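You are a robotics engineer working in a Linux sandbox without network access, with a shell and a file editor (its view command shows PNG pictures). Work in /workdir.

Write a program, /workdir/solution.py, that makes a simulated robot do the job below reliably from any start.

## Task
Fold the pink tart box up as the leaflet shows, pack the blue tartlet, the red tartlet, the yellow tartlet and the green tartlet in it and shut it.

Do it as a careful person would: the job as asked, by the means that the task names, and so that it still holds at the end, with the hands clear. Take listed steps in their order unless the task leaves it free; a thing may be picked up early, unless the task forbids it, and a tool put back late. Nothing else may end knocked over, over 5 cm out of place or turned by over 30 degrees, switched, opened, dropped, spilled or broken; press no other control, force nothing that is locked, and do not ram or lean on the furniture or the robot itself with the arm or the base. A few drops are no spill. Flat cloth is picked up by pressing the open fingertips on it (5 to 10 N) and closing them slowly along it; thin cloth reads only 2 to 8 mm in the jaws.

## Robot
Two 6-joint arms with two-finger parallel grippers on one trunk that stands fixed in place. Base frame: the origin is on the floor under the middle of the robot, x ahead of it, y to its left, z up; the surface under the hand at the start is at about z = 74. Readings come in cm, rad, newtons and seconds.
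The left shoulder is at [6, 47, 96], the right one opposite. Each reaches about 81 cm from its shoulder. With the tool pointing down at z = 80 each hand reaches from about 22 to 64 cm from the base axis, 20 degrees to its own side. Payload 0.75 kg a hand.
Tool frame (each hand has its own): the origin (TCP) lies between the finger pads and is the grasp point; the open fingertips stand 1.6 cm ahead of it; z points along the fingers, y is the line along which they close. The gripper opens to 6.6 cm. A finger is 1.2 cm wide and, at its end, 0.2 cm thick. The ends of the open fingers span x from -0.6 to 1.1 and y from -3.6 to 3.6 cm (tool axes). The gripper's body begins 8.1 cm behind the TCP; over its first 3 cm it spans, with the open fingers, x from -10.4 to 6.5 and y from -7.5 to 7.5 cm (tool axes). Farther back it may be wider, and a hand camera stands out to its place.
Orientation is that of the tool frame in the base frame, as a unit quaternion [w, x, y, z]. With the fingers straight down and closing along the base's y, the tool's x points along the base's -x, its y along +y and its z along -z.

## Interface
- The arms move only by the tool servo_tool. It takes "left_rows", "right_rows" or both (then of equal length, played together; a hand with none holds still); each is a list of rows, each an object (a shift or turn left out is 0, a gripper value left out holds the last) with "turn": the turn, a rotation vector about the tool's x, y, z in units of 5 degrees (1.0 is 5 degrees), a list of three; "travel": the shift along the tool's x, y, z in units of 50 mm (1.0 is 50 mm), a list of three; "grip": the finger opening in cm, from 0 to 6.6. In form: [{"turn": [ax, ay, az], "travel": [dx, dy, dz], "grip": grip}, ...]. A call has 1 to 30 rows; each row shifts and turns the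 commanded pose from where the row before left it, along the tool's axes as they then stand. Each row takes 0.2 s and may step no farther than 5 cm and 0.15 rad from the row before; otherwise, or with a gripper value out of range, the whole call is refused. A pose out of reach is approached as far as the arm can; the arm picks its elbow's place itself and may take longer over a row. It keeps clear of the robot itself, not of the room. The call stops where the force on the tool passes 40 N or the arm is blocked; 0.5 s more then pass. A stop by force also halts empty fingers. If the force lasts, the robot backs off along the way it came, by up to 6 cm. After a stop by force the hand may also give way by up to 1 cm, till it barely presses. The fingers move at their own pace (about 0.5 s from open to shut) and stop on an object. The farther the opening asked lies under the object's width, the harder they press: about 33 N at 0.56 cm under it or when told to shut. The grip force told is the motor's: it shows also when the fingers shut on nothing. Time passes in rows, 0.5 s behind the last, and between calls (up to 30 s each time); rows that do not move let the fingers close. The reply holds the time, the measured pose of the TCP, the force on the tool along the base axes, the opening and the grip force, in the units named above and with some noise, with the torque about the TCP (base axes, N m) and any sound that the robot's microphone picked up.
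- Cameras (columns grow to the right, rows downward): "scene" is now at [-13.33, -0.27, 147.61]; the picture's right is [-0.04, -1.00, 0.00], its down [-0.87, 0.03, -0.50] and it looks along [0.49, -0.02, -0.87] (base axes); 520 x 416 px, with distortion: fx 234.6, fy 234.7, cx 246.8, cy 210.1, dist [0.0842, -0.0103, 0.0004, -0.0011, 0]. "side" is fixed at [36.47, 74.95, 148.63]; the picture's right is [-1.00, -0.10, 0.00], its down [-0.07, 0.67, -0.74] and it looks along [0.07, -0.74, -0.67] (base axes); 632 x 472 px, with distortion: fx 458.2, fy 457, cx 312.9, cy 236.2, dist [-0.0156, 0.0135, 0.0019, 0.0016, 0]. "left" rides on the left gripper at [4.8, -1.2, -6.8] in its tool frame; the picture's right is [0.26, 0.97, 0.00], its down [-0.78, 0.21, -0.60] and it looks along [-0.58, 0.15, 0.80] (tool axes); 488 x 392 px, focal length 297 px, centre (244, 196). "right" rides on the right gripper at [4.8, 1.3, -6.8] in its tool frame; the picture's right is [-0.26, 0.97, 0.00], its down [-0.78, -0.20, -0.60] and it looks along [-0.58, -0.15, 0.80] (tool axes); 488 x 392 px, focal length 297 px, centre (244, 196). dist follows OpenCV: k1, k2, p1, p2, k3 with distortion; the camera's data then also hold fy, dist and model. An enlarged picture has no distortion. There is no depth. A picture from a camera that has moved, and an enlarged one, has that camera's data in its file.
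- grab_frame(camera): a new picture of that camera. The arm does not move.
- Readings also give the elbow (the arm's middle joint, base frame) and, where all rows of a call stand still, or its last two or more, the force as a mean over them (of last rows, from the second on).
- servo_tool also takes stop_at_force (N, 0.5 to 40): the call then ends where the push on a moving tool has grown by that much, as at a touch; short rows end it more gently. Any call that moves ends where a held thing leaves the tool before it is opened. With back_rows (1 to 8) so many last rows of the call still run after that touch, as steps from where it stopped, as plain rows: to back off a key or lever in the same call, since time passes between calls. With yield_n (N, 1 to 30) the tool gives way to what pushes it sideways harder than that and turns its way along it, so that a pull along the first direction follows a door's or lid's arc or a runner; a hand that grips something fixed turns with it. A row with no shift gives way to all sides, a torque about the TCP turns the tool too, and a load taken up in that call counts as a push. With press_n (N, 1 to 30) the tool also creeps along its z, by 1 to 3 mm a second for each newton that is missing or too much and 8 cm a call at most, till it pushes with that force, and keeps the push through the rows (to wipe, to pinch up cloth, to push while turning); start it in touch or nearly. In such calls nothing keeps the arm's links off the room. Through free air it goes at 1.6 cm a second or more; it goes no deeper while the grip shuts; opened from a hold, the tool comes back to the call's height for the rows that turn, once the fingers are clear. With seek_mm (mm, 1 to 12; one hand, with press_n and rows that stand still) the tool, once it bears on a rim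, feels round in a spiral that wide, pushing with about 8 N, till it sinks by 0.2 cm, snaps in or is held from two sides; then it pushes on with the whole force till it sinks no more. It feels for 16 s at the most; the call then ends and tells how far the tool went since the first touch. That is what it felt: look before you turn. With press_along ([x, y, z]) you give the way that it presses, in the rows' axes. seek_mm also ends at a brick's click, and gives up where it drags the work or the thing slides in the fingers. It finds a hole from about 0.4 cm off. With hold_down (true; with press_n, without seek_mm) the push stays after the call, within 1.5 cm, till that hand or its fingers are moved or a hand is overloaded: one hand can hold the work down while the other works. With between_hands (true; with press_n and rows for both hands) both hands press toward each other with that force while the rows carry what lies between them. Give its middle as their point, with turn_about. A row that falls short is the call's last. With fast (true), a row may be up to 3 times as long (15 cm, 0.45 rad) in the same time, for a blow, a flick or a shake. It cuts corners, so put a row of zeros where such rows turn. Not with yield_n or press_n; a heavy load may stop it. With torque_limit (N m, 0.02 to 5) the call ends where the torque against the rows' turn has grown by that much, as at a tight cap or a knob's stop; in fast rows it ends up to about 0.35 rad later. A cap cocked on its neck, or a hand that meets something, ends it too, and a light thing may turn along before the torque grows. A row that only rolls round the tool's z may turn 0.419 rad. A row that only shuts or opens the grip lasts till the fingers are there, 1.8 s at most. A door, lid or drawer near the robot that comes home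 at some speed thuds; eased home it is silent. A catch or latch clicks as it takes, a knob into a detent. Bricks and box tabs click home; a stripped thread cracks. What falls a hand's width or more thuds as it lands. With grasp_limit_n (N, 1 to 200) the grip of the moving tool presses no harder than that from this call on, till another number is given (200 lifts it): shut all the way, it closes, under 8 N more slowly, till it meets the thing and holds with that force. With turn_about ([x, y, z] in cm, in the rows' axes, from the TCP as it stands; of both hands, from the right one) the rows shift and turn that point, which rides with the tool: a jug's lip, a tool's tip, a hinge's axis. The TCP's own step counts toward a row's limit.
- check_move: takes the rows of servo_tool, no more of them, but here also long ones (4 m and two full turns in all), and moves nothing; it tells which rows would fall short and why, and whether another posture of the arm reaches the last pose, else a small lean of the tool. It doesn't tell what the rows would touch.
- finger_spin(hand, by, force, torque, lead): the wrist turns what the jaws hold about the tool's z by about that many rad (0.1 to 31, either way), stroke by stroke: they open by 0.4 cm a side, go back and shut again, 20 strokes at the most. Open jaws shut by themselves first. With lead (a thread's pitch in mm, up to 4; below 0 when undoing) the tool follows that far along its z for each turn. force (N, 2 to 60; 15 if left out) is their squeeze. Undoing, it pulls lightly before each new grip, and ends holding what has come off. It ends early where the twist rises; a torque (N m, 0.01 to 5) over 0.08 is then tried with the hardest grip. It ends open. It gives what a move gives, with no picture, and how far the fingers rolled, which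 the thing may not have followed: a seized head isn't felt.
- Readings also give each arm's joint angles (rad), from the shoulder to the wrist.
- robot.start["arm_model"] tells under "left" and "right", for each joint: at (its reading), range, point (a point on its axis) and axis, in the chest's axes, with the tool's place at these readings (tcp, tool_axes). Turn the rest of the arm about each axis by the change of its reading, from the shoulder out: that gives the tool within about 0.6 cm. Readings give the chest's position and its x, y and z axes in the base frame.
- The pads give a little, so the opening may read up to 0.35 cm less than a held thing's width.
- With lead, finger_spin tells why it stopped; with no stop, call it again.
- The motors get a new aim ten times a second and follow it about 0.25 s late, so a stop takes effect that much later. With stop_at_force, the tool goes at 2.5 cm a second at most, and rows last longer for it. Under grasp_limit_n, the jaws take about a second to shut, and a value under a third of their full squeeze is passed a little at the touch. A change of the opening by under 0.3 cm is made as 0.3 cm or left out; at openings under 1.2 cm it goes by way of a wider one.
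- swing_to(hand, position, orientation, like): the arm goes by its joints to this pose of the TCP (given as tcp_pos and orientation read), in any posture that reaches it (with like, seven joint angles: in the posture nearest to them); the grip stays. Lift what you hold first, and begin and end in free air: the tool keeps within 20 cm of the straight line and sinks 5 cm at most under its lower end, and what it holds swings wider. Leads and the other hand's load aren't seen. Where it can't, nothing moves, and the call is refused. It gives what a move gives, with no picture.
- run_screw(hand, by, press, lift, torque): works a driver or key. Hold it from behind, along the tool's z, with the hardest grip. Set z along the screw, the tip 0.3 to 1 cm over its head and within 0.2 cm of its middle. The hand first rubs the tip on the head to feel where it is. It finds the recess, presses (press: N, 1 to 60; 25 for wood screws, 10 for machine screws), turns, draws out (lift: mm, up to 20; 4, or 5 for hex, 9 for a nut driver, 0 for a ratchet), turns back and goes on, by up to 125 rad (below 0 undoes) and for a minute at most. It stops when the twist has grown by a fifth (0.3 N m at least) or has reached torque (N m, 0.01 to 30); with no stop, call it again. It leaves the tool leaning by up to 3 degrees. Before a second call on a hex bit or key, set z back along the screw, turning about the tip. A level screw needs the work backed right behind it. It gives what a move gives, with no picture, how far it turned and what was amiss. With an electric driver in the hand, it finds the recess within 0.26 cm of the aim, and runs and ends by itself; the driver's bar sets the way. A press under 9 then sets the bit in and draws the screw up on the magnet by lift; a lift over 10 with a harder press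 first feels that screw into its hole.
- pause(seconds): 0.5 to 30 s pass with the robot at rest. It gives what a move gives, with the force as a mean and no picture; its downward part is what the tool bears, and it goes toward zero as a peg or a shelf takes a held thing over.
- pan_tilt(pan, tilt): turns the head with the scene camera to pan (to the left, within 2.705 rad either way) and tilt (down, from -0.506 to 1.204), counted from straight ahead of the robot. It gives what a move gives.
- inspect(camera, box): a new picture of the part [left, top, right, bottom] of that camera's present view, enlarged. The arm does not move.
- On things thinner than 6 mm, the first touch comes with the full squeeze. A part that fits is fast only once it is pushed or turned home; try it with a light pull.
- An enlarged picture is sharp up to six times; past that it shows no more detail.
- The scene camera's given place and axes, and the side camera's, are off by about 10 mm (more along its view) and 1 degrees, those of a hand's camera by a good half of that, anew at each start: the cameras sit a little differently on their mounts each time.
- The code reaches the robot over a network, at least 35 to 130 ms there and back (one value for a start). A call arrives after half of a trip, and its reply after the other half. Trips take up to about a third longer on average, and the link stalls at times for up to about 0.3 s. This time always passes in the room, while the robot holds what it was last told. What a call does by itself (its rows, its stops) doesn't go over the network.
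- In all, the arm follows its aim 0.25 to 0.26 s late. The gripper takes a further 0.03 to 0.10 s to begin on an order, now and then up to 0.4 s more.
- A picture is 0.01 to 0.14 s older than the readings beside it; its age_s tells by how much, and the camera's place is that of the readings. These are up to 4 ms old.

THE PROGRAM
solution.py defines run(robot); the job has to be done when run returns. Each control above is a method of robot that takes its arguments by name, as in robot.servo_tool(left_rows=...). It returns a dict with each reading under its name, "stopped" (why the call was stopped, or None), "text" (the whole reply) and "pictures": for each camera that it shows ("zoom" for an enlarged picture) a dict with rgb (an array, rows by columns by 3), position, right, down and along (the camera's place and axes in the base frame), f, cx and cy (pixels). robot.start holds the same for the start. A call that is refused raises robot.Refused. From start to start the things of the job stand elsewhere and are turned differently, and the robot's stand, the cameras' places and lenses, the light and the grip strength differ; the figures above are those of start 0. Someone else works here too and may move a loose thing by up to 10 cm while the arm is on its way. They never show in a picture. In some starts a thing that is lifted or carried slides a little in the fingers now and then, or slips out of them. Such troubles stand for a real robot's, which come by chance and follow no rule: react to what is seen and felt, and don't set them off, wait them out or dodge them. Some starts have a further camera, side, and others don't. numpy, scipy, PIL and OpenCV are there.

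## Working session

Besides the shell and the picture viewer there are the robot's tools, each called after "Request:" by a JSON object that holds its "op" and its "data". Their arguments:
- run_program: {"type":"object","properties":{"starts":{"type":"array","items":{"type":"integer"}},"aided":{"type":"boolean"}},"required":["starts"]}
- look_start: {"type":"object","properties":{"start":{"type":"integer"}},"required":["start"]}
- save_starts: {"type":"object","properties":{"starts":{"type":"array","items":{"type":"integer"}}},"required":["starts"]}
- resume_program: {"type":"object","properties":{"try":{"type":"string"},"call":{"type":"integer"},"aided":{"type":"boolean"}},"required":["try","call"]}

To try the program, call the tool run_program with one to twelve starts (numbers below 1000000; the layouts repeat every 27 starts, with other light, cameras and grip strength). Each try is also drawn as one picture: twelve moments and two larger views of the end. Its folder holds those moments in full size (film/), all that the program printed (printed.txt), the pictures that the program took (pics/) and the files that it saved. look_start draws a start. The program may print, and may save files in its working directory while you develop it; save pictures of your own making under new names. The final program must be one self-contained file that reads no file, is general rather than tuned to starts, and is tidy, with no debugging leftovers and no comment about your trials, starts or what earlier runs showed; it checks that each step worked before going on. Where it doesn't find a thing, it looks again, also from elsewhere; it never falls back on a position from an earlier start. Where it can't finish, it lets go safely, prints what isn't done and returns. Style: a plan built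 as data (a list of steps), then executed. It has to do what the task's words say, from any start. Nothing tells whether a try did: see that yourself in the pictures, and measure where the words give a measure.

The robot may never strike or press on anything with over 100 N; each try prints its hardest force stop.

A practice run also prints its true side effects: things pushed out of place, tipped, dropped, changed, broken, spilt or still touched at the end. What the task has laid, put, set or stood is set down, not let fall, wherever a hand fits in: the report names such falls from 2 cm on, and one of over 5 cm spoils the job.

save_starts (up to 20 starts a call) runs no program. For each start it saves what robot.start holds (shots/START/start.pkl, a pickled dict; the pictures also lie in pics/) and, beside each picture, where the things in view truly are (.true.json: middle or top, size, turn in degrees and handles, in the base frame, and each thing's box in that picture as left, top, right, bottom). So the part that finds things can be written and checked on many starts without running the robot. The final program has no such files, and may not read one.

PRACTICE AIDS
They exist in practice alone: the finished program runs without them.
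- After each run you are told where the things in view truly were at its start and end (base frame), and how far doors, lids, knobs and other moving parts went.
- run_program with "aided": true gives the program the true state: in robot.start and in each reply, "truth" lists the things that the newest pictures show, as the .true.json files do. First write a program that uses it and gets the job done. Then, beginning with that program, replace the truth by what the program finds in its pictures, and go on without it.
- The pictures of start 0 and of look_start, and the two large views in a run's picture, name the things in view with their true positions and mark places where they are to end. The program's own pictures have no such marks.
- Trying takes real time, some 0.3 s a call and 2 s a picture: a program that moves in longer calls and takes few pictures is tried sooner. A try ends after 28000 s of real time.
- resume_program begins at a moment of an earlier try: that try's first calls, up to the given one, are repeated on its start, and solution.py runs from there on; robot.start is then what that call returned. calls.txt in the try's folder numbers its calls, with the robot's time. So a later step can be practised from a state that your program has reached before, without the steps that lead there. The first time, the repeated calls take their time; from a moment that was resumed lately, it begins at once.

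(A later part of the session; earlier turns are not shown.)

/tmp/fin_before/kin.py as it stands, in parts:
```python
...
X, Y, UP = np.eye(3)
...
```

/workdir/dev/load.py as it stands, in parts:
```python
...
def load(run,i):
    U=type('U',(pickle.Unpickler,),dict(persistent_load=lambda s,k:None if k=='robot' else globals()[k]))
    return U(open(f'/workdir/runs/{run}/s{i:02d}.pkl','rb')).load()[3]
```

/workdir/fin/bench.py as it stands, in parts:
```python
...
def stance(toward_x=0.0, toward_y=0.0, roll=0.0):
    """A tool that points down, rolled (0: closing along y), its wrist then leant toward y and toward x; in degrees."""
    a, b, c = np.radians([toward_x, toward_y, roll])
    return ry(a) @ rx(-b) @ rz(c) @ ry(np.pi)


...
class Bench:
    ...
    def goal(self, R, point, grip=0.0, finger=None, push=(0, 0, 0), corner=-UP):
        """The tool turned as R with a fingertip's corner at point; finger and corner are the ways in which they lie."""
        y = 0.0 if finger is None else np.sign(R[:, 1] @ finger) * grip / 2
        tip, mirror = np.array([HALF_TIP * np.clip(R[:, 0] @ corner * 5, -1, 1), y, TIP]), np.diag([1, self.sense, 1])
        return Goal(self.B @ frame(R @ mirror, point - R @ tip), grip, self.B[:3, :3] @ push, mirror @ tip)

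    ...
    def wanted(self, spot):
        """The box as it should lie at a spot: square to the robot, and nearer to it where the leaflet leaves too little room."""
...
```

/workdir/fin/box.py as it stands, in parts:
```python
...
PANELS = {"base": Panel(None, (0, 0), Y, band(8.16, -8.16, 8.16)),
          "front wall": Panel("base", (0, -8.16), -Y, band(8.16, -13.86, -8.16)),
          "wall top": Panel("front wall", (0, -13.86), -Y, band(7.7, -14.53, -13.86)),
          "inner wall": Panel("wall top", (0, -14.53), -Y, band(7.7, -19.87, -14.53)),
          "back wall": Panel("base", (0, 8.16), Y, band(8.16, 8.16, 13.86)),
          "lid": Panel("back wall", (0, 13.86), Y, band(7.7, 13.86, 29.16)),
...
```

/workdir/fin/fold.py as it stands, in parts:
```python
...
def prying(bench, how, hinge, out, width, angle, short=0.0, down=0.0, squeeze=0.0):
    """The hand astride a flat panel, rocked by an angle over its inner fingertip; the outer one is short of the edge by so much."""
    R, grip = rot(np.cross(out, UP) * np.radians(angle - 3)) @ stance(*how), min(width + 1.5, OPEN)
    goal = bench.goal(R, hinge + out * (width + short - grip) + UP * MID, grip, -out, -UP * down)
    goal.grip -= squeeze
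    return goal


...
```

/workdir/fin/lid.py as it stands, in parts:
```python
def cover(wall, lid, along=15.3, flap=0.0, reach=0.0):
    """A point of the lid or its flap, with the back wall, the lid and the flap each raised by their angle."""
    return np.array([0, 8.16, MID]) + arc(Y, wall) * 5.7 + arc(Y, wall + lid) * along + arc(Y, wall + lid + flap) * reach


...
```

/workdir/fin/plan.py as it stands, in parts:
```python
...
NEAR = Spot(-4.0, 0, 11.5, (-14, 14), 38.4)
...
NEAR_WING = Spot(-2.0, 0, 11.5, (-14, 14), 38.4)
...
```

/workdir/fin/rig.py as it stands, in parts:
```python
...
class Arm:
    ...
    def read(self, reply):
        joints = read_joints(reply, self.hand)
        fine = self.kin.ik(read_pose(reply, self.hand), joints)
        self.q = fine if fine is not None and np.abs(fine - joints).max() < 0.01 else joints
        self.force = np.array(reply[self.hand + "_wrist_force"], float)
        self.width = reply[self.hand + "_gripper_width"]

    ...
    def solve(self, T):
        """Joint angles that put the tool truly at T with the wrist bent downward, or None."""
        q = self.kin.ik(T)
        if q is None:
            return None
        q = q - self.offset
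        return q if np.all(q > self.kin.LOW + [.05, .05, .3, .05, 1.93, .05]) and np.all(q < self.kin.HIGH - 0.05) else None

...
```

```bash
cd /workdir; cat dev/load.py; cat dev/build.sh; sed -n 1,200p dev/sim.py; cat fin/pack.py
```

```text
"""exec(open('dev/load.py').read()); b=load('058_start7',19): the fin/ code with a snapshot's bench."""
import pickle
exec(''.join(open(f'/workdir/fin/{f}.py').read()+'\n' for f in 'head kin box see track tart rig calib bench fold lid pack plan'.split()))
np.set_printoptions(precision=2,suppress=True,linewidth=200)
def load(run,i):
    U=type('U',(pickle.Unpickler,),dict(persistent_load=lambda s,k:None if k=='robot' else globals()[k]))
    return U(open(f'/workdir/runs/{run}/s{i:02d}.pkl','rb')).load()[3]
#!/bin/bash
# build.sh [STOP]: with a number, a traced build that ends after that step; without, the final file
cd /workdir; { for f in head kin box see track tart rig calib bench fold lid pack plan; do cat fin/$f.py; [ $f = plan ] || { echo; [ $f = head ] || echo; }; done; if [ -n "$1" ]; then echo "STOP=$1"; cat dev/trace.py; fi; } > solution.py
python3 -m py_compile solution.py
"""my own MuJoCo stand-in for robot and box, built from measurements: for checking choreography offline"""
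import sys,os,pickle,json,runpy,glob,numpy as np,cv2,mujoco
sys.path.insert(0,'/workdir/dev')
from kin import *
exec(open('/workdir/dev/blank.py').read())
ENV=lambda k,d:float(os.environ.get(k,d))
def rect(x0,x1,y0,y1): return [(x0,y0),(x1,y0),(x1,y1),(x0,y1)]
PAN=[('box',None,(0,0),None,rect(-8.16,8.16,-8.16,8.16),0)]
for s,n in((-1,'left'),(1,'right')):
    PAN.append((n+' side','box',(s*8.16,0),(0,-s,0),rect(s*8.16,s*13.87,-7.82,7.82),15.6))
    for e,m in((-1,'front'),(1,'back')):
        PAN.append((f'{n} {m} ear',n+' side',(s*11,e*7.82),(e,0,0),[(s*x,e*y) for x,y in((8.35,7.82),(13.7,7.82),(13.7,11.7),(12.7,13.7),(8.35,13.7))],5.4))
PAN+=[('front wall','box',(0,-8.16),(-1,0,0),rect(-8.16,8.16,-13.86,-8.16),16.3),('wall top','front wall',(0,-13.86),(-1,0,0),rect(-7.7,7.7,-14.53,-13.86),66),
      ('inner wall','wall top',(0,-14.53),(-1,0,0),rect(-7.7,7.7,-19.87,-14.53),15.4),('back wall','box',(0,8.16),(1,0,0),rect(-8.16,8.16,8.16,13.86),16.3),
      ('lid','back wall',(0,13.86),(1,0,0),rect(-7.7,7.7,13.86,29.16),15.4),('lid flap','lid',(0,29.16),(1,0,0),[(-7.2,29.16),(7.2,29.16),(6.1,33.95),(-6.1,33.95)],14.4)]
for s,n in((-1,'left'),(1,'right')): PAN.append((n+' lid wing','lid',(s*7.7,21),(0,-s,0),[(s*x,y) for x,y in WING],14))
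STIFF=np.array([43.0,200,210,78,37,10]); SLACK=np.array([.003,.017,.009,.004,.005,.003]); SAG=np.array([0,-.007,.001,0,-.003,0])
COL={'blue':(.15,.25,.6),'red':(.7,.1,.1),'yellow':(.9,.7,.15),'green':(.4,.55,.15)}
f=lambda v,k=.01:' '.join('%.6g'%(x*k) for x in np.ravel(v))
def bx(n,lo,hi,x=''): lo,hi=np.array(lo,float),np.array(hi,float); return f'<geom name="{n}" type="box" pos="{f((lo+hi)/2)}" size="{f(abs(hi-lo)/2)}" {x}/>'
def build(box,tarts):
    asset=body=act=eq=''; K=ENV('K',.011)
    for h in SIDE:
        s=-SIDE[h]; c='contype="%d" conaffinity="%d"'%((2,5) if s<0 else (4,3)); g=c+' rgba="%s 1" mass="0"'%('.17 .17 .17' if ENV('SYN',0) else '.3 .3 .42' if s<0 else '.3 .4 .3')
        J=lambda i,ax:f'<joint name="{h}{i}" axis="{ax}" damping="{STIFF[i]*.13}" armature="{STIFF[i]*.001}" frictionloss="{STIFF[i]*SLACK[i]}" solimpfriction=".9999 .9999 .001" solreffriction=".004 1"/><inertial pos="0 0 .05" mass=".3" diaginertia=".002 .002 .002"/>'
        el=ry(Kinematics.BEND)@[0,0,Kinematics.UPPER]; fing=''
        for k,n in((1,'p'),(-1,'m')):
            v=[(a*x,k*y,z) for x,y0,y1,z in((.55,0,.2,1.6),(2.3,.52,2.7,-3.8),(2.7,.63,2.7,-5),(2.7,.85,2.7,-7.3)) for y in(y0,y1) for a in(-1,1)]
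            asset+=f'<mesh name="{h}{n}" vertex="{f(v)}"/>'
            fing+=f'<body name="{h}{n}" gravcomp="1"><joint name="{h}{n}" type="slide" axis="0 {k} 0" damping="120" armature=".3" frictionloss="1"/><inertial pos="0 0 0" mass=".08" diaginertia="1e-4 1e-4 1e-4"/><geom name="{h[0].upper()}f{n}" type="mesh" mesh="{h}{n}" {g} priority="1" friction="{ENV("MUF",.9)}"/></body>'
        H=h[0].upper()
        body+=f'''<body pos="{f([6,-47*s,96])}" gravcomp="1">{J(0,f"0 0 {s}")}<body gravcomp="1">{J(1,"0 1 0")}<geom name="{H}upper" type="capsule" size=".035" fromto="0 0 0 {f(el)}" {g}/>
        <body pos="{f(el)}" gravcomp="1">{J(2,"0 1 0")}<geom name="{H}fore" type="capsule" size=".033" fromto="0 0 0 0 0 .3" {g}/><body pos="0 0 .3" gravcomp="1">{J(3,f"0 0 {s}")}<body gravcomp="1">{J(4,"0 1 0")}
        <geom name="{H}wrist" type="capsule" size=".035" fromto="0 0 0 0 0 .04" {g}/><body name="{h}" pos="0 0 {Kinematics.HAND/100}" gravcomp="1">{J(5,f"0 0 {s}")}
        {bx(H+"rail",(-2.4,-7.6,-9.5),(2.4,7.6,-7.3),g)}{bx(H+"body",(-3.5,-3.5,-15),(3,3.5,-9.5),g)}{bx(H+"mount",(-13,-2.5,-15),(0,2.5,-10.3),g)}{bx(H+"cam",(3.5,s*1.2-1.4,-9.3),(6.5,s*1.2+1.4,-6.8),g+' group="4"')}
        {fing}</body></body></body></body></body></body>'''
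        for i in range(6): act+=f'<position joint="{h}{i}" kp="{STIFF[i]}"/>'
        for n in'pm': act+=f'<position joint="{h}{n}" kp="9000" forcerange="-33 33"/>'
        eq+=f'<joint joint1="{h}p" joint2="{h}m" solref=".003 1" solimp=".999 .999 .001"/>'
    def panel(p,at):
        nonlocal asset
        n,_,o,ax,poly,L=p; P=np.array(poly)-o; x=f'rgba=".82 .52 .5 1" density="160" friction="{ENV("MUC",.45)}"'
        if len(P)==4 and n!='lid flap': geom=bx(n,[*P.min(0),-CARD/2],[*P.max(0),CARD/2],x)
        else: asset+=f'<mesh name="{n}" vertex="{f([(a,b,z) for a,b in P for z in(-CARD/2,CARD/2)])}"/>'; geom=f'<geom name="{n}" type="mesh" mesh="{n}" {x}/>'
        kids=''.join(panel(q,o) for q in PAN if q[1]==n)
        if ax is None: return f'<body name="box" pos="{f([box[0],box[1],74+CARD/2])}" euler="0 0 {box[2]}"><freejoint name="box"/><inertial pos="0 0 .01" mass="{ENV("LOAD",.012)}" diaginertia="1e-4 1e-4 2e-4"/>{geom}{kids}</body>'
        return f'<body name="{n}" pos="{f([o[0]-at[0],o[1]-at[1],0])}"><joint name="{n}" axis="{f(ax,1)}" stiffness="{K*L*(ENV("KLID",1.6) if n=="lid" else 1)}" damping="{K*L*.04}" armature="2e-5"/>{geom}{kids}</body>'
    body+=panel(PAN[0],(0,0))
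    for n,p in tarts.items(): body+=f'<body name="{n}" pos="{f([p[0],p[1],75.45])}"><freejoint name="{n}"/><geom name="{n}" type="cylinder" size=".027 .0145" mass=".025" condim="4" priority="2" friction=".8 .005" rgba="{f(COL[n.split()[0]],1)} 1"/></body>'
    ex=''.join(f'<exclude body1="{a} {e} ear" body2="{b}"/>' for a in('left','right') for e in('front','back') for b in ['box']+([e+' wall'] if ENV('NOEW',0) else []))
    return f'''<mujoco><compiler angle="radian"/><option timestep=".001" integrator="implicitfast" cone="elliptic" impratio="10"><flag multiccd="enable"/></option>
    <default><geom solref=".003 1" solimp=".99 .999 .0005" friction=".45"/></default><asset>{asset}</asset><worldbody><geom name="table" type="plane" pos="0 0 .74" size="2 2 .1" rgba=".56 .5 .43 1" friction="{ENV("MUT",.45)}"/>
    {bx("platform",(0,-60,60),(19.3,60,82),'contype="0" conaffinity="0" group="5"')}{body}</worldbody><actuator>{act}</actuator><equality>{eq}</equality><contact>{ex}</contact></mujoco>'''
class Refused(Exception): pass
class Sim:
    Refused=Refused; local=True
    def __init__(s,n,seed=0):
        s.rng=np.random.default_rng(seed+n*1000); st=pickle.load(open(f'/workdir/shots/{n}/start.pkl','rb')); th={}
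        for p in glob.glob(f'/workdir/shots/{n}/pics/*.true.json'):
            for t in json.load(open(p))['things']: th[t['name']]=t
        b=th['pink tart box']; box=[*b['centre'][:2],np.radians(b['yaw'])]
        if 'BOX' in os.environ: box=eval(os.environ['BOX'])
        s.tarts={k:t['centre'] for k,t in th.items() if k.endswith('tartlet') and 'centre' in t and 'goal' not in k}
        s.m=m=mujoco.MjModel.from_xml_string(build(box,s.tarts)); s.d=d=mujoco.MjData(m); s.K={h:Kinematics(h) for h in SIDE}
        s.ix={h:np.array([m.joint(f'{h}{i}').qposadr[0] for i in(0,1,2,3,4,5,'p','m')]) for h in SIDE}; s.u={'left':slice(0,8),'right':slice(8,16)}
        s.hinge=np.array([m.joint(p[0]).qposadr[0] for p in PAN[1:]]); s.names=[p[0] for p in PAN[1:]]
        s.off={h:s.rng.normal(size=6)*ENV('ERR',0)*np.array([.002,.0015,.0015,.004,.004,.008]) for h in SIDE}
        s.cmd={h:read_pose(st,h) for h in SIDE}; s.aim={h:s.K[h].ik(s.cmd[h],read_joints(st,h)) for h in SIDE}; s.g={h:6.6 for h in SIDE}
        for h in SIDE: d.qpos[s.ix[h]]=np.r_[s.aim[h]+s.off[h],.033,.033]
        s.cam={h:inv(s.cmd[h])@frame(np.c_[tuple(st['pictures'][h][k] for k in('right','down','along'))],st['pictures'][h]['position']) for h in SIDE}
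        s.st=st; s.n=s.pics=0; s.locked=False; s.seen={}; s.near={}; s.heard=''; s.frames=[]; s.limit={h:33 for h in SIDE}
        s.gn=[m.geom(i).name for i in range(m.ngeom)]; s.hg={h:[i for i,x in enumerate(s.gn) if x[0]==h[0].upper()] for h in SIDE}
        s.go(.1); s.start=dict(st,**s.reply()); s.start['pictures']=st['pictures']
        if ENV('SYN',0): s.start['pictures']={c:s.grab_frame(c)['pictures'][c] for c in('scene','left','right')}
    def go(s,t,to=None,grip=None):
        m,d=s.m,s.d; n=max(1,round(t/.02)); a0,g0=dict(s.aim),dict(s.g); F=np.zeros(6)
        for i in range(1,n+1):
            for h in SIDE:
                if to and h in to: s.aim[h]=a0[h]+(to[h]-a0[h])*i/n; s.g[h]=g0[h]+(grip[h]-g0[h])*i/n
                d.ctrl[s.u[h]]=np.r_[s.aim[h]+s.off[h]-SAG,s.g[h]/200,s.g[h]/200]; m.actuator_forcerange[s.u[h]][6:]=(-s.limit[h],33)
            mujoco.mj_step(m,d,20)
            a=d.qpos[s.hinge]; r=m.qpos_spring[s.hinge]
            if not s.locked: pass
            m.qpos_spring[s.hinge]=r+(np.maximum(.66*(a-.21)-r,0)-np.maximum(r-a-.1,0)*(a<.3)*np.isin(s.names,["back wall","lid","flap"]))*.02/3
            A=dict(zip(s.names,np.degrees(a)))
            if not s.locked and A['front wall']>80 and A['front wall']+A['wall top']+A['inner wall']>264:
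                s.locked=True; s.heard='a click'
                for k in('front wall','wall top','inner wall'): j=m.joint(k); j.stiffness[0]=8; m.dof_damping[j.dofadr[0]]=.05; m.qpos_spring[j.qposadr[0]]=np.pi/2
            if i%5==0:
                now={}; tot={h:np.zeros(3) for h in SIDE}
                for k in range(d.ncon):
                    c=d.contact[k]; a,b=sorted((s.gn[c.geom1],s.gn[c.geom2]))
                    if a[0] in'LR' or 'table' not in(a,b):
                        mujoco.mj_contactForce(m,d,k,F); now[a,b]=now.get((a,b),0)+F[0]
                        for h in SIDE: tot[h]+=c.frame.reshape(3,3).T@F[:3]*((c.geom2 in s.hg[h])-(c.geom1 in s.hg[h]))
                for k,v in now.items(): s.seen[k]=max(s.seen.get(k,0),v)
                s.force=tot
                if max(np.linalg.norm(v) for v in tot.values())>35: return True
        for a in s.hg['left']+s.hg['right']:
            for b in (s.hg['right'] if a in s.hg['left'] else [])+([1,0] if s.gn[a][1:] not in('upper','fore') else []):
                if b==0 and s.gn[a][1]=='f': continue
                x=mujoco.mj_geomDistance(m,d,a,b,.02,None)*100
                if x<(1.5 if b>1 else .5): k=s.gn[a],s.gn[b]; s.near[k]=min(s.near.get(k,9),x)
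    def contacts(s):
        ab=lambda n:''.join(w[0] for w in n.split()) if ' ' in n and 'tartlet' not in n else n.split()[0]
        t=' '.join('%s-%s:%.0f'%(ab(a),ab(b),v) for (a,b),v in s.seen.items() if v>.5)+''.join(' !%s~%s:%.1f'%(a,b,v) for (a,b),v in s.near.items()); s.seen={}; s.near={}; return t
    def truth(s):
        d=s.d; out=[]
        for n in['box']+list(s.tarts):
            b=d.body(n); R=b.xmat.reshape(3,3); out.append(dict(name='pink tart box' if n=='box' else n,centre=(b.xpos*100).round(1).tolist(),yaw=round(float(np.degrees(np.arctan2(R[1,0],R[0,0]))),1),tilt=round(float(np.degrees(np.arccos(min(1,R[2,2])))))))
        return out+[dict(name='pink tart box '+n,now=float(np.degrees(a))) for n,a in zip(s.names,d.qpos[s.hinge])]
    def q(s,h): return s.d.qpos[s.ix[h][:6]]-s.off[h]
    def reply(s,stopped=None,text=''):
        r=dict(pictures={},time_s=s.d.time,text=text+('\nheard: '+s.heard if s.heard else ''),stopped=stopped,truth=s.truth()); s.heard=''
        for h in SIDE:
            T=s.K[h].fk(s.q(h)); x,y,z,w=Rotation.from_matrix(T[:3,:3]).as_quat()
            r.update({h+'_tcp_pos':T[:3,3].tolist(),h+'_orientation':[w,x,y,z],h+'_joint angles':np.insert(s.q(h),2,0).tolist(),h+'_gripper_width':round(s.d.qpos[s.ix[h][6:]].sum()*100,2),
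                      h+'_gripper_force':round(max(0,-s.d.actuator_force[s.u[h]][6:].mean()),1),h+'_wrist_force':s.force[h].tolist()})
        return r
    def servo_tool(s,grasp_limit_n=None,**kw):
        s.n+=1; rows={h:kw[h+'_rows'] for h in SIDE if kw.get(h+'_rows')}; L={len(r) for r in rows.values()}; assert len(L)==1 and max(L)<=30
        if grasp_limit_n:
            for h in rows: s.limit[h]=min(33,grasp_limit_n)
        for i in range(max(L)):
            to,grip={},{}
            for h,r in rows.items():
                t=np.array(r[i].get('travel',[0,0,0]))*5; a=np.radians(np.array(r[i].get('turn',[0,0,0]))*5)
                if np.linalg.norm(t)>5 or np.linalg.norm(a)>.15: raise Refused(f'row too long {t} {a}')
                s.cmd[h]=s.cmd[h]@frame(rot(a),t); to[h]=s.K[h].ik(s.cmd[h],s.aim[h]); grip[h]=r[i].get('grip',s.g[h])
            why='out of reach' if any(v is None for v in to.values()) else 'force' if s.go(.2,to,grip) else None
            if why:
                for h in SIDE: s.aim[h]=s.q(h); s.cmd[h]=s.K[h].fk(s.aim[h])
                s.go(.6); return s.reply(why,'STOP '+why)
        s.go(.6); return s.reply()
    def pause(s,seconds): s.n+=1; s.go(seconds); return s.reply()
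    def render(s,C,fo,cx,cy,W,H):
        from scipy.spatial import ConvexHull
        m,d=s.m,s.d
        if not hasattr(s,'hull'):
            s.hull={}; c=np.array([[a,b,e] for a in(-1,1) for b in(-1,1) for e in(-1,1)]); t=np.arange(16)*np.pi/8
            for i in range(2,m.ngeom):
                z=m.geom_size[i]; k=m.geom_type[i]; j=m.geom_dataid[i]
                v=c*z if k==6 else m.mesh_vert[m.mesh_vertadr[j]:][:m.mesh_vertnum[j]] if k==7 else np.array([[z[0]*np.cos(a),z[0]*np.sin(a),e*z[1]] for a in t for e in(-1,1)])
                s.hull[i]=(v*100,np.unique(ConvexHull(v*100.).equations.round(4),axis=0))
        v,u=np.mgrid[:H,:W]; D=np.stack([(u-cx)/fo,(v-cy)/fo,u*0+1.],-1).astype('f4'); dz=D@C[2,:3]
        dep=np.where(dz<0,(74-C[2,3])/np.minimum(dz,-1e-6),1e9); gid=np.where(dz<0,0,-1); sh=np.ones((H,W)); light=C[:3,:3].T@unit([.35,.25,.9])
        for i,(V,E) in s.hull.items():
            T=inv(C)@frame(d.geom_xmat[i].reshape(3,3),d.geom_xpos[i]*100); P=apply(T,V)
            if P[:,2].max()<.1 or (m.geom_group[i]==4 and P[:,2].min()<1): continue
            uv=P[:,:2]/np.maximum(P[:,2:],.1)*fo+[cx,cy]; a=np.clip(uv.min(0),0,[W,H]).astype(int); b=np.clip(uv.max(0)+2,0,[W,H]).astype(int); w=np.s_[a[1]:b[1],a[0]:b[0]]
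            if (b<=a).any(): continue
            N=E[:,:3]@T[:3,:3].T; den=D[w]@N.T; t=(N@T[:3,3]-E[:,3])/np.where(abs(den)<1e-9,1e-9,den); tin=np.where(den<0,t,-1e9); t0=tin.max(-1)
            hit=(t0<np.where(den>=0,t,1e9).min(-1))&(t0>0)&(t0<dep[w]); dep[w][hit]=t0[hit]; gid[w][hit]=i; sh[w][hit]=(.55+.45*abs(N@light))[tin.argmax(-1)[hit]]
< truncated lines 165-216 >
...r goal in goals if goal.at[2, 3] > TABLE + 9 and bench.leeway(hand, [goal]).min() > 0.5]
        if goals:
            yield hand, goals[0]


def hand_views(bench, points, distance):
    """Pictures of some points from the hands' cameras, one after the other."""
    for point in points:
        for hand, goal in viewing(bench, np.array(point, float), distance):
            bench.travel(hand, goal)
            picture = bench.rig.hand_picture(hand)
            bench.park(hand)
            yield picture


def find_tartlets(bench):
    """Finds all tartlets anew, with the hands' cameras too where the head's does not show one.
    One that fell may show only its crust."""
    def take(picture, colours):
        for colour in sorted(colours, key=lambda colour: colour in bench.fallen):
            score, foot = spot_tartlet(picture, glazed(picture, colour))
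            if score < 0.3 and colour in bench.fallen:
                others = [p for other, p in bench.tartlets.items() if other != colour]
                score, foot = spot_tartlet(picture, glazed(picture, colour) | crusty(picture), others)
            if score > 0.3:
                bench.tartlets[colour] = foot
        return [colour for colour in GLAZE if colour not in bench.tartlets]
    bench.park(*SIDE)
    bench.tartlets = {}
    overview = bench.rig.scene_picture(TABLE_VIEW)
    take(overview, GLAZE)
    missing = take(bench.look(), [colour for colour in GLAZE if colour not in bench.tartlets or in_box(bench, colour)])
    views = hand_views(bench, [(x, y, TABLE) for x, y in ((42, 0), (34, 32), (34, -32), (56, 28), (56, -28))], 36)
    while missing:
        picture = next(views, None)
        if picture is None:
            raise Failed(f"the {missing[0]} tartlet is not to be seen")
        missing = take(picture, missing)
    return overview


def in_box(bench, colour):
    x, y, _ = apply(inv(bench.B), bench.tartlets[colour])
    return bench.locked and abs(x) < 6 and abs(y) < 6


def off_blank(box, point):
    return -cv2.pointPolygonTest(OUTLINE.astype("f4"), apply(inv(box.frame), point)[:2].tolist(), True)


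def off_work(bench, point):
    """How far a tartlet at a point keeps off the way that the blank is dragged and the room that the hands need round it."""
    if bench.locked:
        return off_blank(bench.box, point) - 5
    return min([off_blank(box, point) - 3.8 for box in bench.way_to(FAR)]
               + [off_blank(bench.wanted(spot), point) - 5.8 for spot in (FAR, NEAR, NEAR_WING)])


def finger_room(bench, goal, tartlets):
    """How far the fingers keep off the open box's walls and off some tartlets."""
    points = apply(goal.at, FINGERS + np.sign(FINGERS * Y) * goal.grip / 2)
    local = apply(inv(bench.B), points)
    body = np.interp(points[:, 2] - TABLE, [2.0, 3.2, 3.3], [2.7, 1.0, -9])
    return min([WALLS.query(local[local[:, 2] < 6.1, :2])[0].min() + 0.2 if bench.locked else 9.0]
               + [(np.linalg.norm(points[:, :2] - p[:2], axis=1) - body).min() for p in tartlets])


def grasp(arm, foot, turn, lean, grip):
    """The fingertips on either side of a tartlet's wall; turn counts from the way that the arm reaches out."""
    R = outreach(arm, foot, lean, swerve=turn)
    return Goal(frame(R, foot + UP * (0.6 + abs(lean) / 120) - R[:, 2] * (TIP - 0.15)), grip)


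def best_grasp(bench, hand, foot, lean, grip, others):
    """The score and turn of the grasp that has the most room."""
    options = []
    for turn in range(-160, 161, 10):
        goal = grasp(bench.arm[hand], foot, turn, lean, grip)
        room = min(bench.leeway(hand, [goal, raised(goal, 8)]).min(), 1.0)
        options.append((min(room, finger_room(bench, goal, others) / 0.7 if room > 0 else 0) - abs(turn) / 1500, turn))
    return max(options)


def clearance(bench, start, end, t):
    """How high a tartlet has to be carried a share t of its way: over the other tartlets, and over the box's walls near those."""
    near = apply(inv(bench.B), [start + (end - start) * u for u in (max(t - 0.1, 0), min(t + 0.1, 1))])[:, :2]
    return 7.0 if bench.locked and (WALLS.query(near)[0].min() < 6 or np.abs(near).max(1).min() < 8) else 3.6


def carrying(bench, foot, plan, t):
    point = foot + (plan.target - foot) * t + UP * clearance(bench, foot, plan.target, t)
    return grasp(bench.arm[plan.hand], point, plan.pick + (plan.place - plan.pick) * t, plan.lean, 0.0)


def plan_carry(bench, colour, targets):
    """The best way to take a tartlet to one of some targets, given for each hand as (point, bonus); None if there is none.
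    Ways in which it has been missed before count for less."""
    foot, others = bench.tartlets[colour], [p for other, p in bench.tartlets.items() if other != colour]
    options = []
    for hand, lean in product(SIDE, (0, 10, -10, 20, -20, 30, -30, 40)):
        a, pick = best_grasp(bench, hand, foot, lean, OPEN, others)
        cost = abs(lean) / 500 + 0.15 * bench.missed.count((colour, hand, lean))
        for point, bonus in targets[hand] if a > 0 else []:
            b, place = best_grasp(bench, hand, point, lean, 5.8, others)
            plan = Carry(min(a, b) + bonus - cost, hand, lean, pick, place, point)
            if b > 0 and bench.leeway(hand, [carrying(bench, foot, plan, t) for t in np.linspace(0, 1, 11)]).min() > 0:
                options.append(plan)
    return max(options, key=lambda plan: plan.score, default=None)


def free_slots(bench, colour):
    """Places in the box that are left for a tartlet, eased away from the others; each hand prefers the two farther from it."""
    others = [apply(inv(bench.B), p)[:2] for other, p in bench.tartlets.items() if other != colour]
    targets = {hand: [] for hand in SIDE}
    for slot in np.array(SLOTS):
        if all(np.linalg.norm(slot - p) > 4 for p in others):
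            for p in others * 3:
                slot = np.clip(slot + unit(slot - p) * max(6.1 - np.linalg.norm(slot - p), 0), (-4.2, -2.5), (4.2, 4.6))
            for hand, sign in ((bench.back, -1), (bench.front, 1)):
                targets[hand].append((apply(bench.B, [*slot, CARD]), 0.25 * (sign * (slot[1] - 1) > 0)))
    return targets


def free_spots(bench, colour, overview):
    """Bare places on the table for a tartlet, near where it stands and out of the work's way."""
    foot, others = bench.tartlets[colour], [p for other, p in bench.tartlets.items() if other != colour]
    spots = [p for p in bare_spots(overview)
             if off_work(bench, p) > 1.5 and bench.off_leaflet([p])[0] > 8 and all(np.linalg.norm(p - o) > 8.5 for o in others)]
    targets = {}
    for hand, arm in bench.arm.items():
        costs = [np.linalg.norm(p - foot) / 100 + max(np.linalg.norm((p - arm.kin.shoulder)[:2]) - 46, 0) / 10 for p in spots]
        targets[hand] = [(spots[i], -costs[i]) for i in np.argsort(costs)[:12:4]]
    return targets


def sight_tartlet(bench, hand, colour, near, within):
    """Where the hand's camera shows a tartlet's foot, which has to be near a point."""
    picture = bench.rig.hand_picture(hand)
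    score, rough = spot_tartlet(picture, glazed(picture, colour))
    foot, share = fit_tartlet(picture, colour, rough + UP * (near[2] - TABLE))
    foot = np.r_[(foot if share > 0.6 else rough)[:2], near[2]]
    if score < 0.25 or np.linalg.norm(foot - near) > within:
        raise Failed(f"the {colour} tartlet is no longer where it was")
    return foot


def close_on(bench, hand, colour, goal):
    """Goes down round a tartlet and grips it lightly. It counts as fallen till it has been set down."""
    bench.fallen.add(colour)
    bench.run(hand, [goal], 0.8)
    bench.rig.settle(hand)
    bench.run(hand, [Goal(grip=0.0)], rows=8, grasp_limit_n=5)
    if not 4.7 < bench.arm[hand].width < 5.7:
        raise Failed(f"the {colour} tartlet is not between the fingers")


def take_tartlet(bench, colour, plan):
    """Takes a tartlet lightly by its wall; gives the place where it stood."""
    hand, arm = plan.hand, bench.arm[plan.hand]
    foot = bench.tartlets[colour] + UP * CARD * in_box(bench, colour)
    take = grasp(arm, foot, plan.pick, plan.lean, OPEN)
    back = -(take.at @ arm.camera)[:3, 2]
    sights = [Goal(shifted(take.at, back * far + UP * max(4.5 - back[2] * far, 0)), OPEN) for far in (6, 4, 2, 0)]
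    bench.hover(hand, bench.choose(hand, lambda sight: [sight, raised(sight, 6)], sights), 0.0, 12.0, settle=False)
    foot = sight_tartlet(bench, hand, colour, foot, 2.5)
    take = grasp(arm, foot, plan.pick, plan.lean, OPEN)
    bench.run(hand, [raised(take, 3.3)])
    bench.rig.settle(hand)
    sight_tartlet(bench, hand, colour, foot, 0.8)
    close_on(bench, hand, colour, take)
    return foot


def set_down(bench, plan):
    hand = plan.hand
    put = grasp(bench.arm[hand], plan.target + UP * 0.1, plan.place, plan.lean, 0.0)
    bench.run(hand, [raised(put, 3)], 1.2)
    bench.rig.settle(hand)
    bench.run(hand, [put], 0.5)
    bench.run(hand, [Goal(grip=5.85)] * 3)
    bench.run(hand, [Goal(shifted(put.at, UP * 8))], 1.5, grasp_limit_n=200)
    bench.park(hand)


def carry_tartlet(bench, colour, plan):
    """Carries a tartlet to the plan's target and sets it down; back where it stood if something goes wrong on the way."""
    hand, arm, box = plan.hand, bench.arm[plan.hand], bench.B
    bench.missed.append((colour, hand, plan.lean))
    foot = take_tartlet(bench, colour, plan)
    try:
        for shares, speed in (([0], 1.0), ((0.1, 0.2, 0.3, 0.4, 0.5), 1.6), ((0.6, 0.7, 0.8, 0.9, 1), 1.6)):
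            bench.run(hand, [carrying(bench, foot, plan, t) for t in shares], speed, joints=shares[0] > 0)
            if arm.width < 4.5:
                raise Failed(f"the {colour} tartlet has slipped from the fingers")
        if plan.target[2] > TABLE:
            bench.look()
            plan = plan._replace(target=apply(bench.B @ inv(box), plan.target))
            bench.run(hand, [carrying(bench, foot, plan, 1)], 1.2)
    except Failed:
        if arm.width > 4.5:
            bench.rise(hand, height=9.5)
            bench.run(hand, [grasp(arm, foot + UP * 7, plan.pick, plan.lean, 0.0)], 1.6, joints=True)
            set_down(bench, plan._replace(target=foot, place=plan.pick))
        raise
    set_down(bench, plan)
    bench.fallen.discard(colour)
    bench.missed.pop()


def turning(bench, middle, tilt, by, option):
    """The path on which a hand takes a tilted tartlet across its wall, turns it by an angle, and sets it on a spot."""
    hand, sign, lean, pick, place, spot = option
    end, path = spot + UP * (resting(tilt - by) + 0.15), []
    for t, up in [(0, 0)] + [(t, 1) for t in np.linspace(0, 1, 7)] + [(1, 0)]:
        point = middle + (end - middle) * t
        point[2] = TABLE + 2.5 + clearance(bench, middle, end, t) if up else point[2]
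        R = outreach(bench.arm[hand], point, lean + sign * by * t, swerve=pick + (place - pick) * t)
        path.append(Goal(frame(R, point - R[:, 2] * (TIP - 0.6)), OPEN))
    return path


def turn_over(bench, colour, overview, middle, tilt, facing):
    """Turns a tilted tartlet so far that it settles on its base, or on its rim if it lay upside down."""
    others, by = [p for other, p in bench.tartlets.items() if other != colour], min(tilt - 20, 85)
    spots, options = free_spots(bench, colour, overview), []

    def room(option, part):
        path = turning(bench, middle, tilt, by, option)[part]
        return min(bench.leeway(option[0], path).min(), finger_room(bench, path[0], others) / 0.7, 1.0)
    for hand, sign, lean in product(SIDE, (1, -1), range(-40, 51, 10)):
        way = middle - bench.arm[hand].kin.shoulder
        across = np.degrees(wrap(np.radians(facing + 90 - 90 * sign) - np.arctan2(way[1], way[0])))
        picks = range(-150, 151, 30) if tilt == 180 else [across]
        pick = max(picks, key=lambda pick: room((hand, sign, lean, pick, pick, middle), slice(2)))
        if -40 <= lean + sign * by <= 50 and room((hand, sign, lean, pick, pick, middle), slice(2)) > 0:
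            options += [(hand, sign, lean, pick, pick + more, spot) for more in range(-90, 91, 30) for spot, _ in spots[hand]]
    option = max(options, key=lambda option: room(option, slice(None)) - abs(option[4] - option[3]) / 900, default=None)
    if option is None or room(option, slice(None)) < 0:
        raise Failed(f"there is no way to stand the {colour} tartlet up")
    hand, path = option[0], turning(bench, middle, tilt, by, option)
    bench.hover(hand, path[0], 4.5, 14.0)
    close_on(bench, hand, colour, path[0])
    bench.run(hand, [Goal(goal.at) for goal in path[1:-1]] + [Goal(shifted(path[-1].at, UP * 2))], 1.2, joints=True)
    bench.rig.settle(hand)
    bench.run(hand, [Goal(path[-1].at)], 0.5)
    bench.run(hand, [path[-1]] * 4 + [raised(path[-1], 6)], 1.2, grasp_limit_n=200)
    bench.park(hand)


def stand_up(bench, colour):
    """Finds the tartlets; looks closely at one that has fallen, and turns it till it stands upright."""
    for _ in range(4):
        overview = find_tartlets(bench)
        if colour not in bench.fallen:
            return overview
        foot = bench.tartlets[colour] + UP * CARD * in_box(bench, colour)
        fits = (fit_posture(picture, colour, foot) for picture in hand_views(bench, [foot + UP * 2], 22))
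        _, middle, tilt, facing = next((fit for fit in fits if fit[0] > 0.25), (None,) * 4)
        if tilt == 0:
            return overview
        if tilt:
            turn_over(bench, colour, overview, middle, tilt, facing)
    raise Failed(f"the {colour} tartlet does not stand upright")


def set_aside(bench, colour):
    plan = plan_carry(bench, colour, free_spots(bench, colour, stand_up(bench, colour)))
    if plan is None:
        raise Failed(f"there is no way to move the {colour} tartlet")
    carry_tartlet(bench, colour, plan)


def in_the_way(bench):
    """The tartlets that stand where the box is to be folded, and those that have fallen."""
    find_tartlets(bench)
    return [colour for colour, foot in bench.tartlets.items() if off_work(bench, foot) < 0 or colour in bench.fallen]


def clear_table(bench):
    for colour in in_the_way(bench):
        set_aside(bench, colour)


def pack(bench, colour):
    """Packs a tartlet, by way of a nearer place on the table where one grasp does not serve for both ends."""
    stand_up(bench, colour)
    plan = plan_carry(bench, colour, free_slots(bench, colour))
    if plan is None or plan.score < 0.4:
        set_aside(bench, colour)
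        find_tartlets(bench)
        plan = plan_carry(bench, colour, free_slots(bench, colour))
    if plan is None:
        raise Failed(f"there is no way to pack the {colour} tartlet")
    carry_tartlet(bench, colour, plan)


def is_packed(bench, colour):
    """Whether a tartlet has been set down in the box and is seen there, clear of where the flap comes down."""
    find_tartlets(bench)
    return colour not in bench.fallen and in_box(bench, colour) and apply(inv(bench.B), bench.tartlets[colour])[1] > -3.3
```

```bash
cd /workdir; ls runs/068_start379 | head -30; cat > /tmp/a.py <<'E'
exec(open('dev/load.py').read())
for run in ('068_start379','068_start381','068_start384'):
  b=load(run,15)
  b.park=None
  print(run,b.box.place,b.back)
  hand,panel=b.back,PANELS['flap']
  for spot in (NEAR_WING,NEAR):
    b.box=b.wanted(spot)
    for tx in (10,5,0,-5,-10):
      how=(tx,0,0)
      def scoop(short,lean,grip): return b.goal(stance(tx,lean,0), panel.root + Y * (panel.width - short) + UP * 0.35, grip, Y)
      def carry(wall, lid, lean, grip=0.0, reach=2.4): return b.goal(stance(tx, lean, 0), cover(wall, lid, flap=90 - lean - wall - lid, reach=reach), grip)
      keys=[(0, 0, 30), (20, 12, 25), (55, 24, 15), (92, 29, 10),(0,0,-12)]
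      G=[prying(b,how,panel.root,Y,panel.width,a) for a in (0,16,31)]+[scoop(-.6,l,4) for l in (10,20,30)]+[carry(*k) for k in keys]
      Q=[b.arm[hand].solve(g.at) for g in G]
      print(spot.y,tx,'q4',' '.join('%.2f'%q[4] if q is not None else ' -- ' for q in Q),'| q2',' '.join('%.2f'%q[2] if q is not None else ' -- ' for q in Q))
E
python3 /tmp/a.py
```

```text
calls.txt
film
film.png
log.txt
pics
printed.txt
s00.npy
s00.pkl
s01.npy
s01.pkl
s02.npy
s02.pkl
s03.npy
s03.pkl
s04.npy
s04.pkl
s05.npy
s05.pkl
s06.npy
s06.pkl
s07.npy
s07.pkl
s08.npy
s08.pkl
s09.npy
s09.pkl
s10.npy
s10.pkl
s11.npy
s11.pkl
068_start379 [40.23 -2.01  6.3 ] left
-2.0 10 q4 0.86 1.07 1.32 0.82 0.80 0.84 0.83 1.04 1.40  --  1.12 | q2 1.89 1.75 1.59 1.97 2.02 2.06 2.05 1.93 1.36  --  1.71
-2.0 5 q4 0.75 0.98 1.24 0.70 0.69 0.75 0.74 0.94 1.31  --  1.03 | q2 1.96 1.82 1.65 2.03 2.09 2.12 2.10 1.99 1.42  --  1.77
-2.0 0 q4 0.63 0.89 1.17 0.58 0.58 0.66 0.65 0.84 1.22 1.62 0.94 | q2 2.02 1.88 1.72 2.10 2.15 2.18 2.16 2.05 1.48 0.55 1.83
-2.0 -5 q4 0.52 0.81 1.10 0.46 0.47 0.58 0.57 0.74 1.13 1.51 0.86 | q2 2.08 1.94 1.78 2.16 2.21 2.24 2.21 2.10 1.54 0.69 1.89
-2.0 -10 q4 0.42 0.73 1.04 0.34 0.37 0.52 0.50 0.63 1.04 1.40 0.79 | q2 2.14 2.00 1.83 2.22 2.27 2.29 2.27 2.16 1.60 0.80 1.94
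-4.0 10 q4 0.87 1.10 1.36 0.82 0.79 0.82 0.81 1.02 1.41  --  1.15 | q2 1.85 1.70 1.53 1.94 2.00 2.05 2.03 1.91 1.29  --  1.65
-4.0 5 q4 0.76 1.01 1.28 0.71 0.68 0.73 0.72 0.93 1.32  --  1.06 | q2 1.92 1.76 1.59 2.00 2.06 2.11 2.08 1.96 1.35  --  1.72
-4.0 0 q4 0.65 0.92 1.21 0.59 0.57 0.64 0.63 0.83 1.23  --  0.98 | q2 1.98 1.83 1.65 2.07 2.13 2.17 2.14 2.02 1.41  --  1.77
-4.0 -5 q4 0.54 0.84 1.14 0.47 0.46 0.56 0.55 0.72 1.15 1.65 0.90 | q2 2.04 1.88 1.71 2.13 2.19 2.22 2.19 2.07 1.47 0.39 1.83
-4.0 -10 q4 0.44 0.77 1.08 0.35 0.35 0.49 0.47 0.62 1.06 1.50 0.83 | q2 2.10 1.94 1.77 2.19 2.24 2.28 2.25 2.13 1.53 0.59 1.89
068_start381 [39.55 -2.59  0.03] left
-2.0 10 q4 0.85 1.06 1.31 0.80 0.79 0.82 0.82 1.03 1.39  --  1.11 | q2 1.89 1.75 1.59 1.96 2.02 2.06 2.04 1.93 1.35  --  1.71
-2.0 5 q4 0.73 0.97 1.23 0.69 0.68 0.73 0.72 0.93 1.30  --  1.02 | q2 1.95 1.81 1.65 2.03 2.08 2.12 2.10 1.99 1.42  --  1.77
-2.0 0 q4 0.62 0.88 1.16 0.57 0.57 0.65 0.64 0.83 1.21 1.61 0.93 | q2 2.02 1.87 1.71 2.09 2.14 2.18 2.16 2.04 1.48 0.54 1.83
-2.0 -5 q4 0.51 0.79 1.09 0.45 0.46 0.57 0.55 0.72 1.12 1.49 0.85 | q2 2.08 1.93 1.77 2.16 2.21 2.23 2.21 2.10 1.54 0.68 1.88
-2.0 -10 q4 0.40 0.72 1.02 0.33 0.36 0.51 0.48 0.62 1.03 1.39 0.78 | q2 2.13 1.99 1.83 2.22 2.27 2.29 2.26 2.15 1.59 0.80 1.94
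-4.0 10 q4 0.86 1.09 1.35 0.81 0.78 0.81 0.80 1.01 1.40  --  1.14 | q2 1.85 1.70 1.52 1.93 1.99 2.04 2.02 1.90 1.28  --  1.65
-4.0 5 q4 0.75 1.00 1.27 0.69 0.67 0.72 0.71 0.91 1.31  --  1.05 | q2 1.91 1.76 1.58 2.00 2.06 2.10 2.08 1.96 1.35  --  1.71
-4.0 0 q4 0.64 0.91 1.20 0.58 0.56 0.63 0.62 0.81 1.22  --  0.96 | q2 1.97 1.82 1.65 2.06 2.12 2.16 2.13 2.01 1.41  --  1.77
-4.0 -5 q4 0.53 0.83 1.13 0.46 0.45 0.55 0.53 0.71 1.13 1.63 0.88 | q2 2.03 1.88 1.71 2.12 2.18 2.22 2.19 2.07 1.47 0.39 1.83
-4.0 -10 q4 0.43 0.75 1.07 0.34 0.34 0.48 0.46 0.60 1.05 1.49 0.81 | q2 2.09 1.94 1.76 2.18 2.24 2.27 2.24 2.12 1.53 0.59 1.88
068_start384 [40.22 -1.86  0.08] left
-2.0 10 q4 0.84 1.05 1.30 0.80 0.78 0.82 0.81 1.02 1.38  --  1.10 | q2 1.89 1.75 1.59 1.97 2.02 2.06 2.05 1.93 1.36  --  1.71
-2.0 5 q4 0.73 0.96 1.23 0.68 0.67 0.73 0.72 0.92 1.29  --  1.01 | q2 1.95 1.82 1.65 2.03 2.08 2.12 2.10 1.99 1.42  --  1.77
-2.0 0 q4 0.62 0.87 1.15 0.57 0.56 0.64 0.63 0.82 1.20 1.61 0.93 | q2 2.02 1.88 1.71 2.10 2.15 2.18 2.16 2.04 1.48 0.54 1.83
-2.0 -5 q4 0.51 0.79 1.08 0.45 0.46 0.56 0.55 0.72 1.11 1.49 0.85 | q2 2.08 1.94 1.77 2.16 2.21 2.24 2.21 2.10 1.54 0.69 1.89
-2.0 -10 q4 0.40 0.71 1.02 0.32 0.35 0.50 0.48 0.62 1.02 1.39 0.77 | q2 2.14 1.99 1.83 2.22 2.27 2.29 2.27 2.15 1.60 0.80 1.94
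-4.0 10 q4 0.86 1.08 1.34 0.80 0.78 0.80 0.80 1.01 1.40  --  1.13 | q2 1.85 1.70 1.52 1.94 2.00 2.04 2.03 1.90 1.29  --  1.65
-4.0 5 q4 0.75 0.99 1.27 0.69 0.67 0.71 0.70 0.91 1.31  --  1.04 | q2 1.91 1.76 1.59 2.00 2.06 2.10 2.08 1.96 1.35  --  1.71
-4.0 0 q4 0.64 0.91 1.19 0.57 0.56 0.62 0.61 0.81 1.22  --  0.96 | q2 1.98 1.82 1.65 2.07 2.12 2.16 2.14 2.01 1.41  --  1.77
-4.0 -5 q4 0.53 0.82 1.12 0.45 0.44 0.54 0.53 0.71 1.13 1.63 0.88 | q2 2.04 1.88 1.71 2.13 2.18 2.22 2.19 2.07 1.47 0.39 1.83
-4.0 -10 q4 0.42 0.75 1.06 0.33 0.34 0.48 0.46 0.60 1.04 1.48 0.81 | q2 2.09 1.94 1.77 2.19 2.24 2.28 2.24 2.12 1.53 0.59 1.88
```

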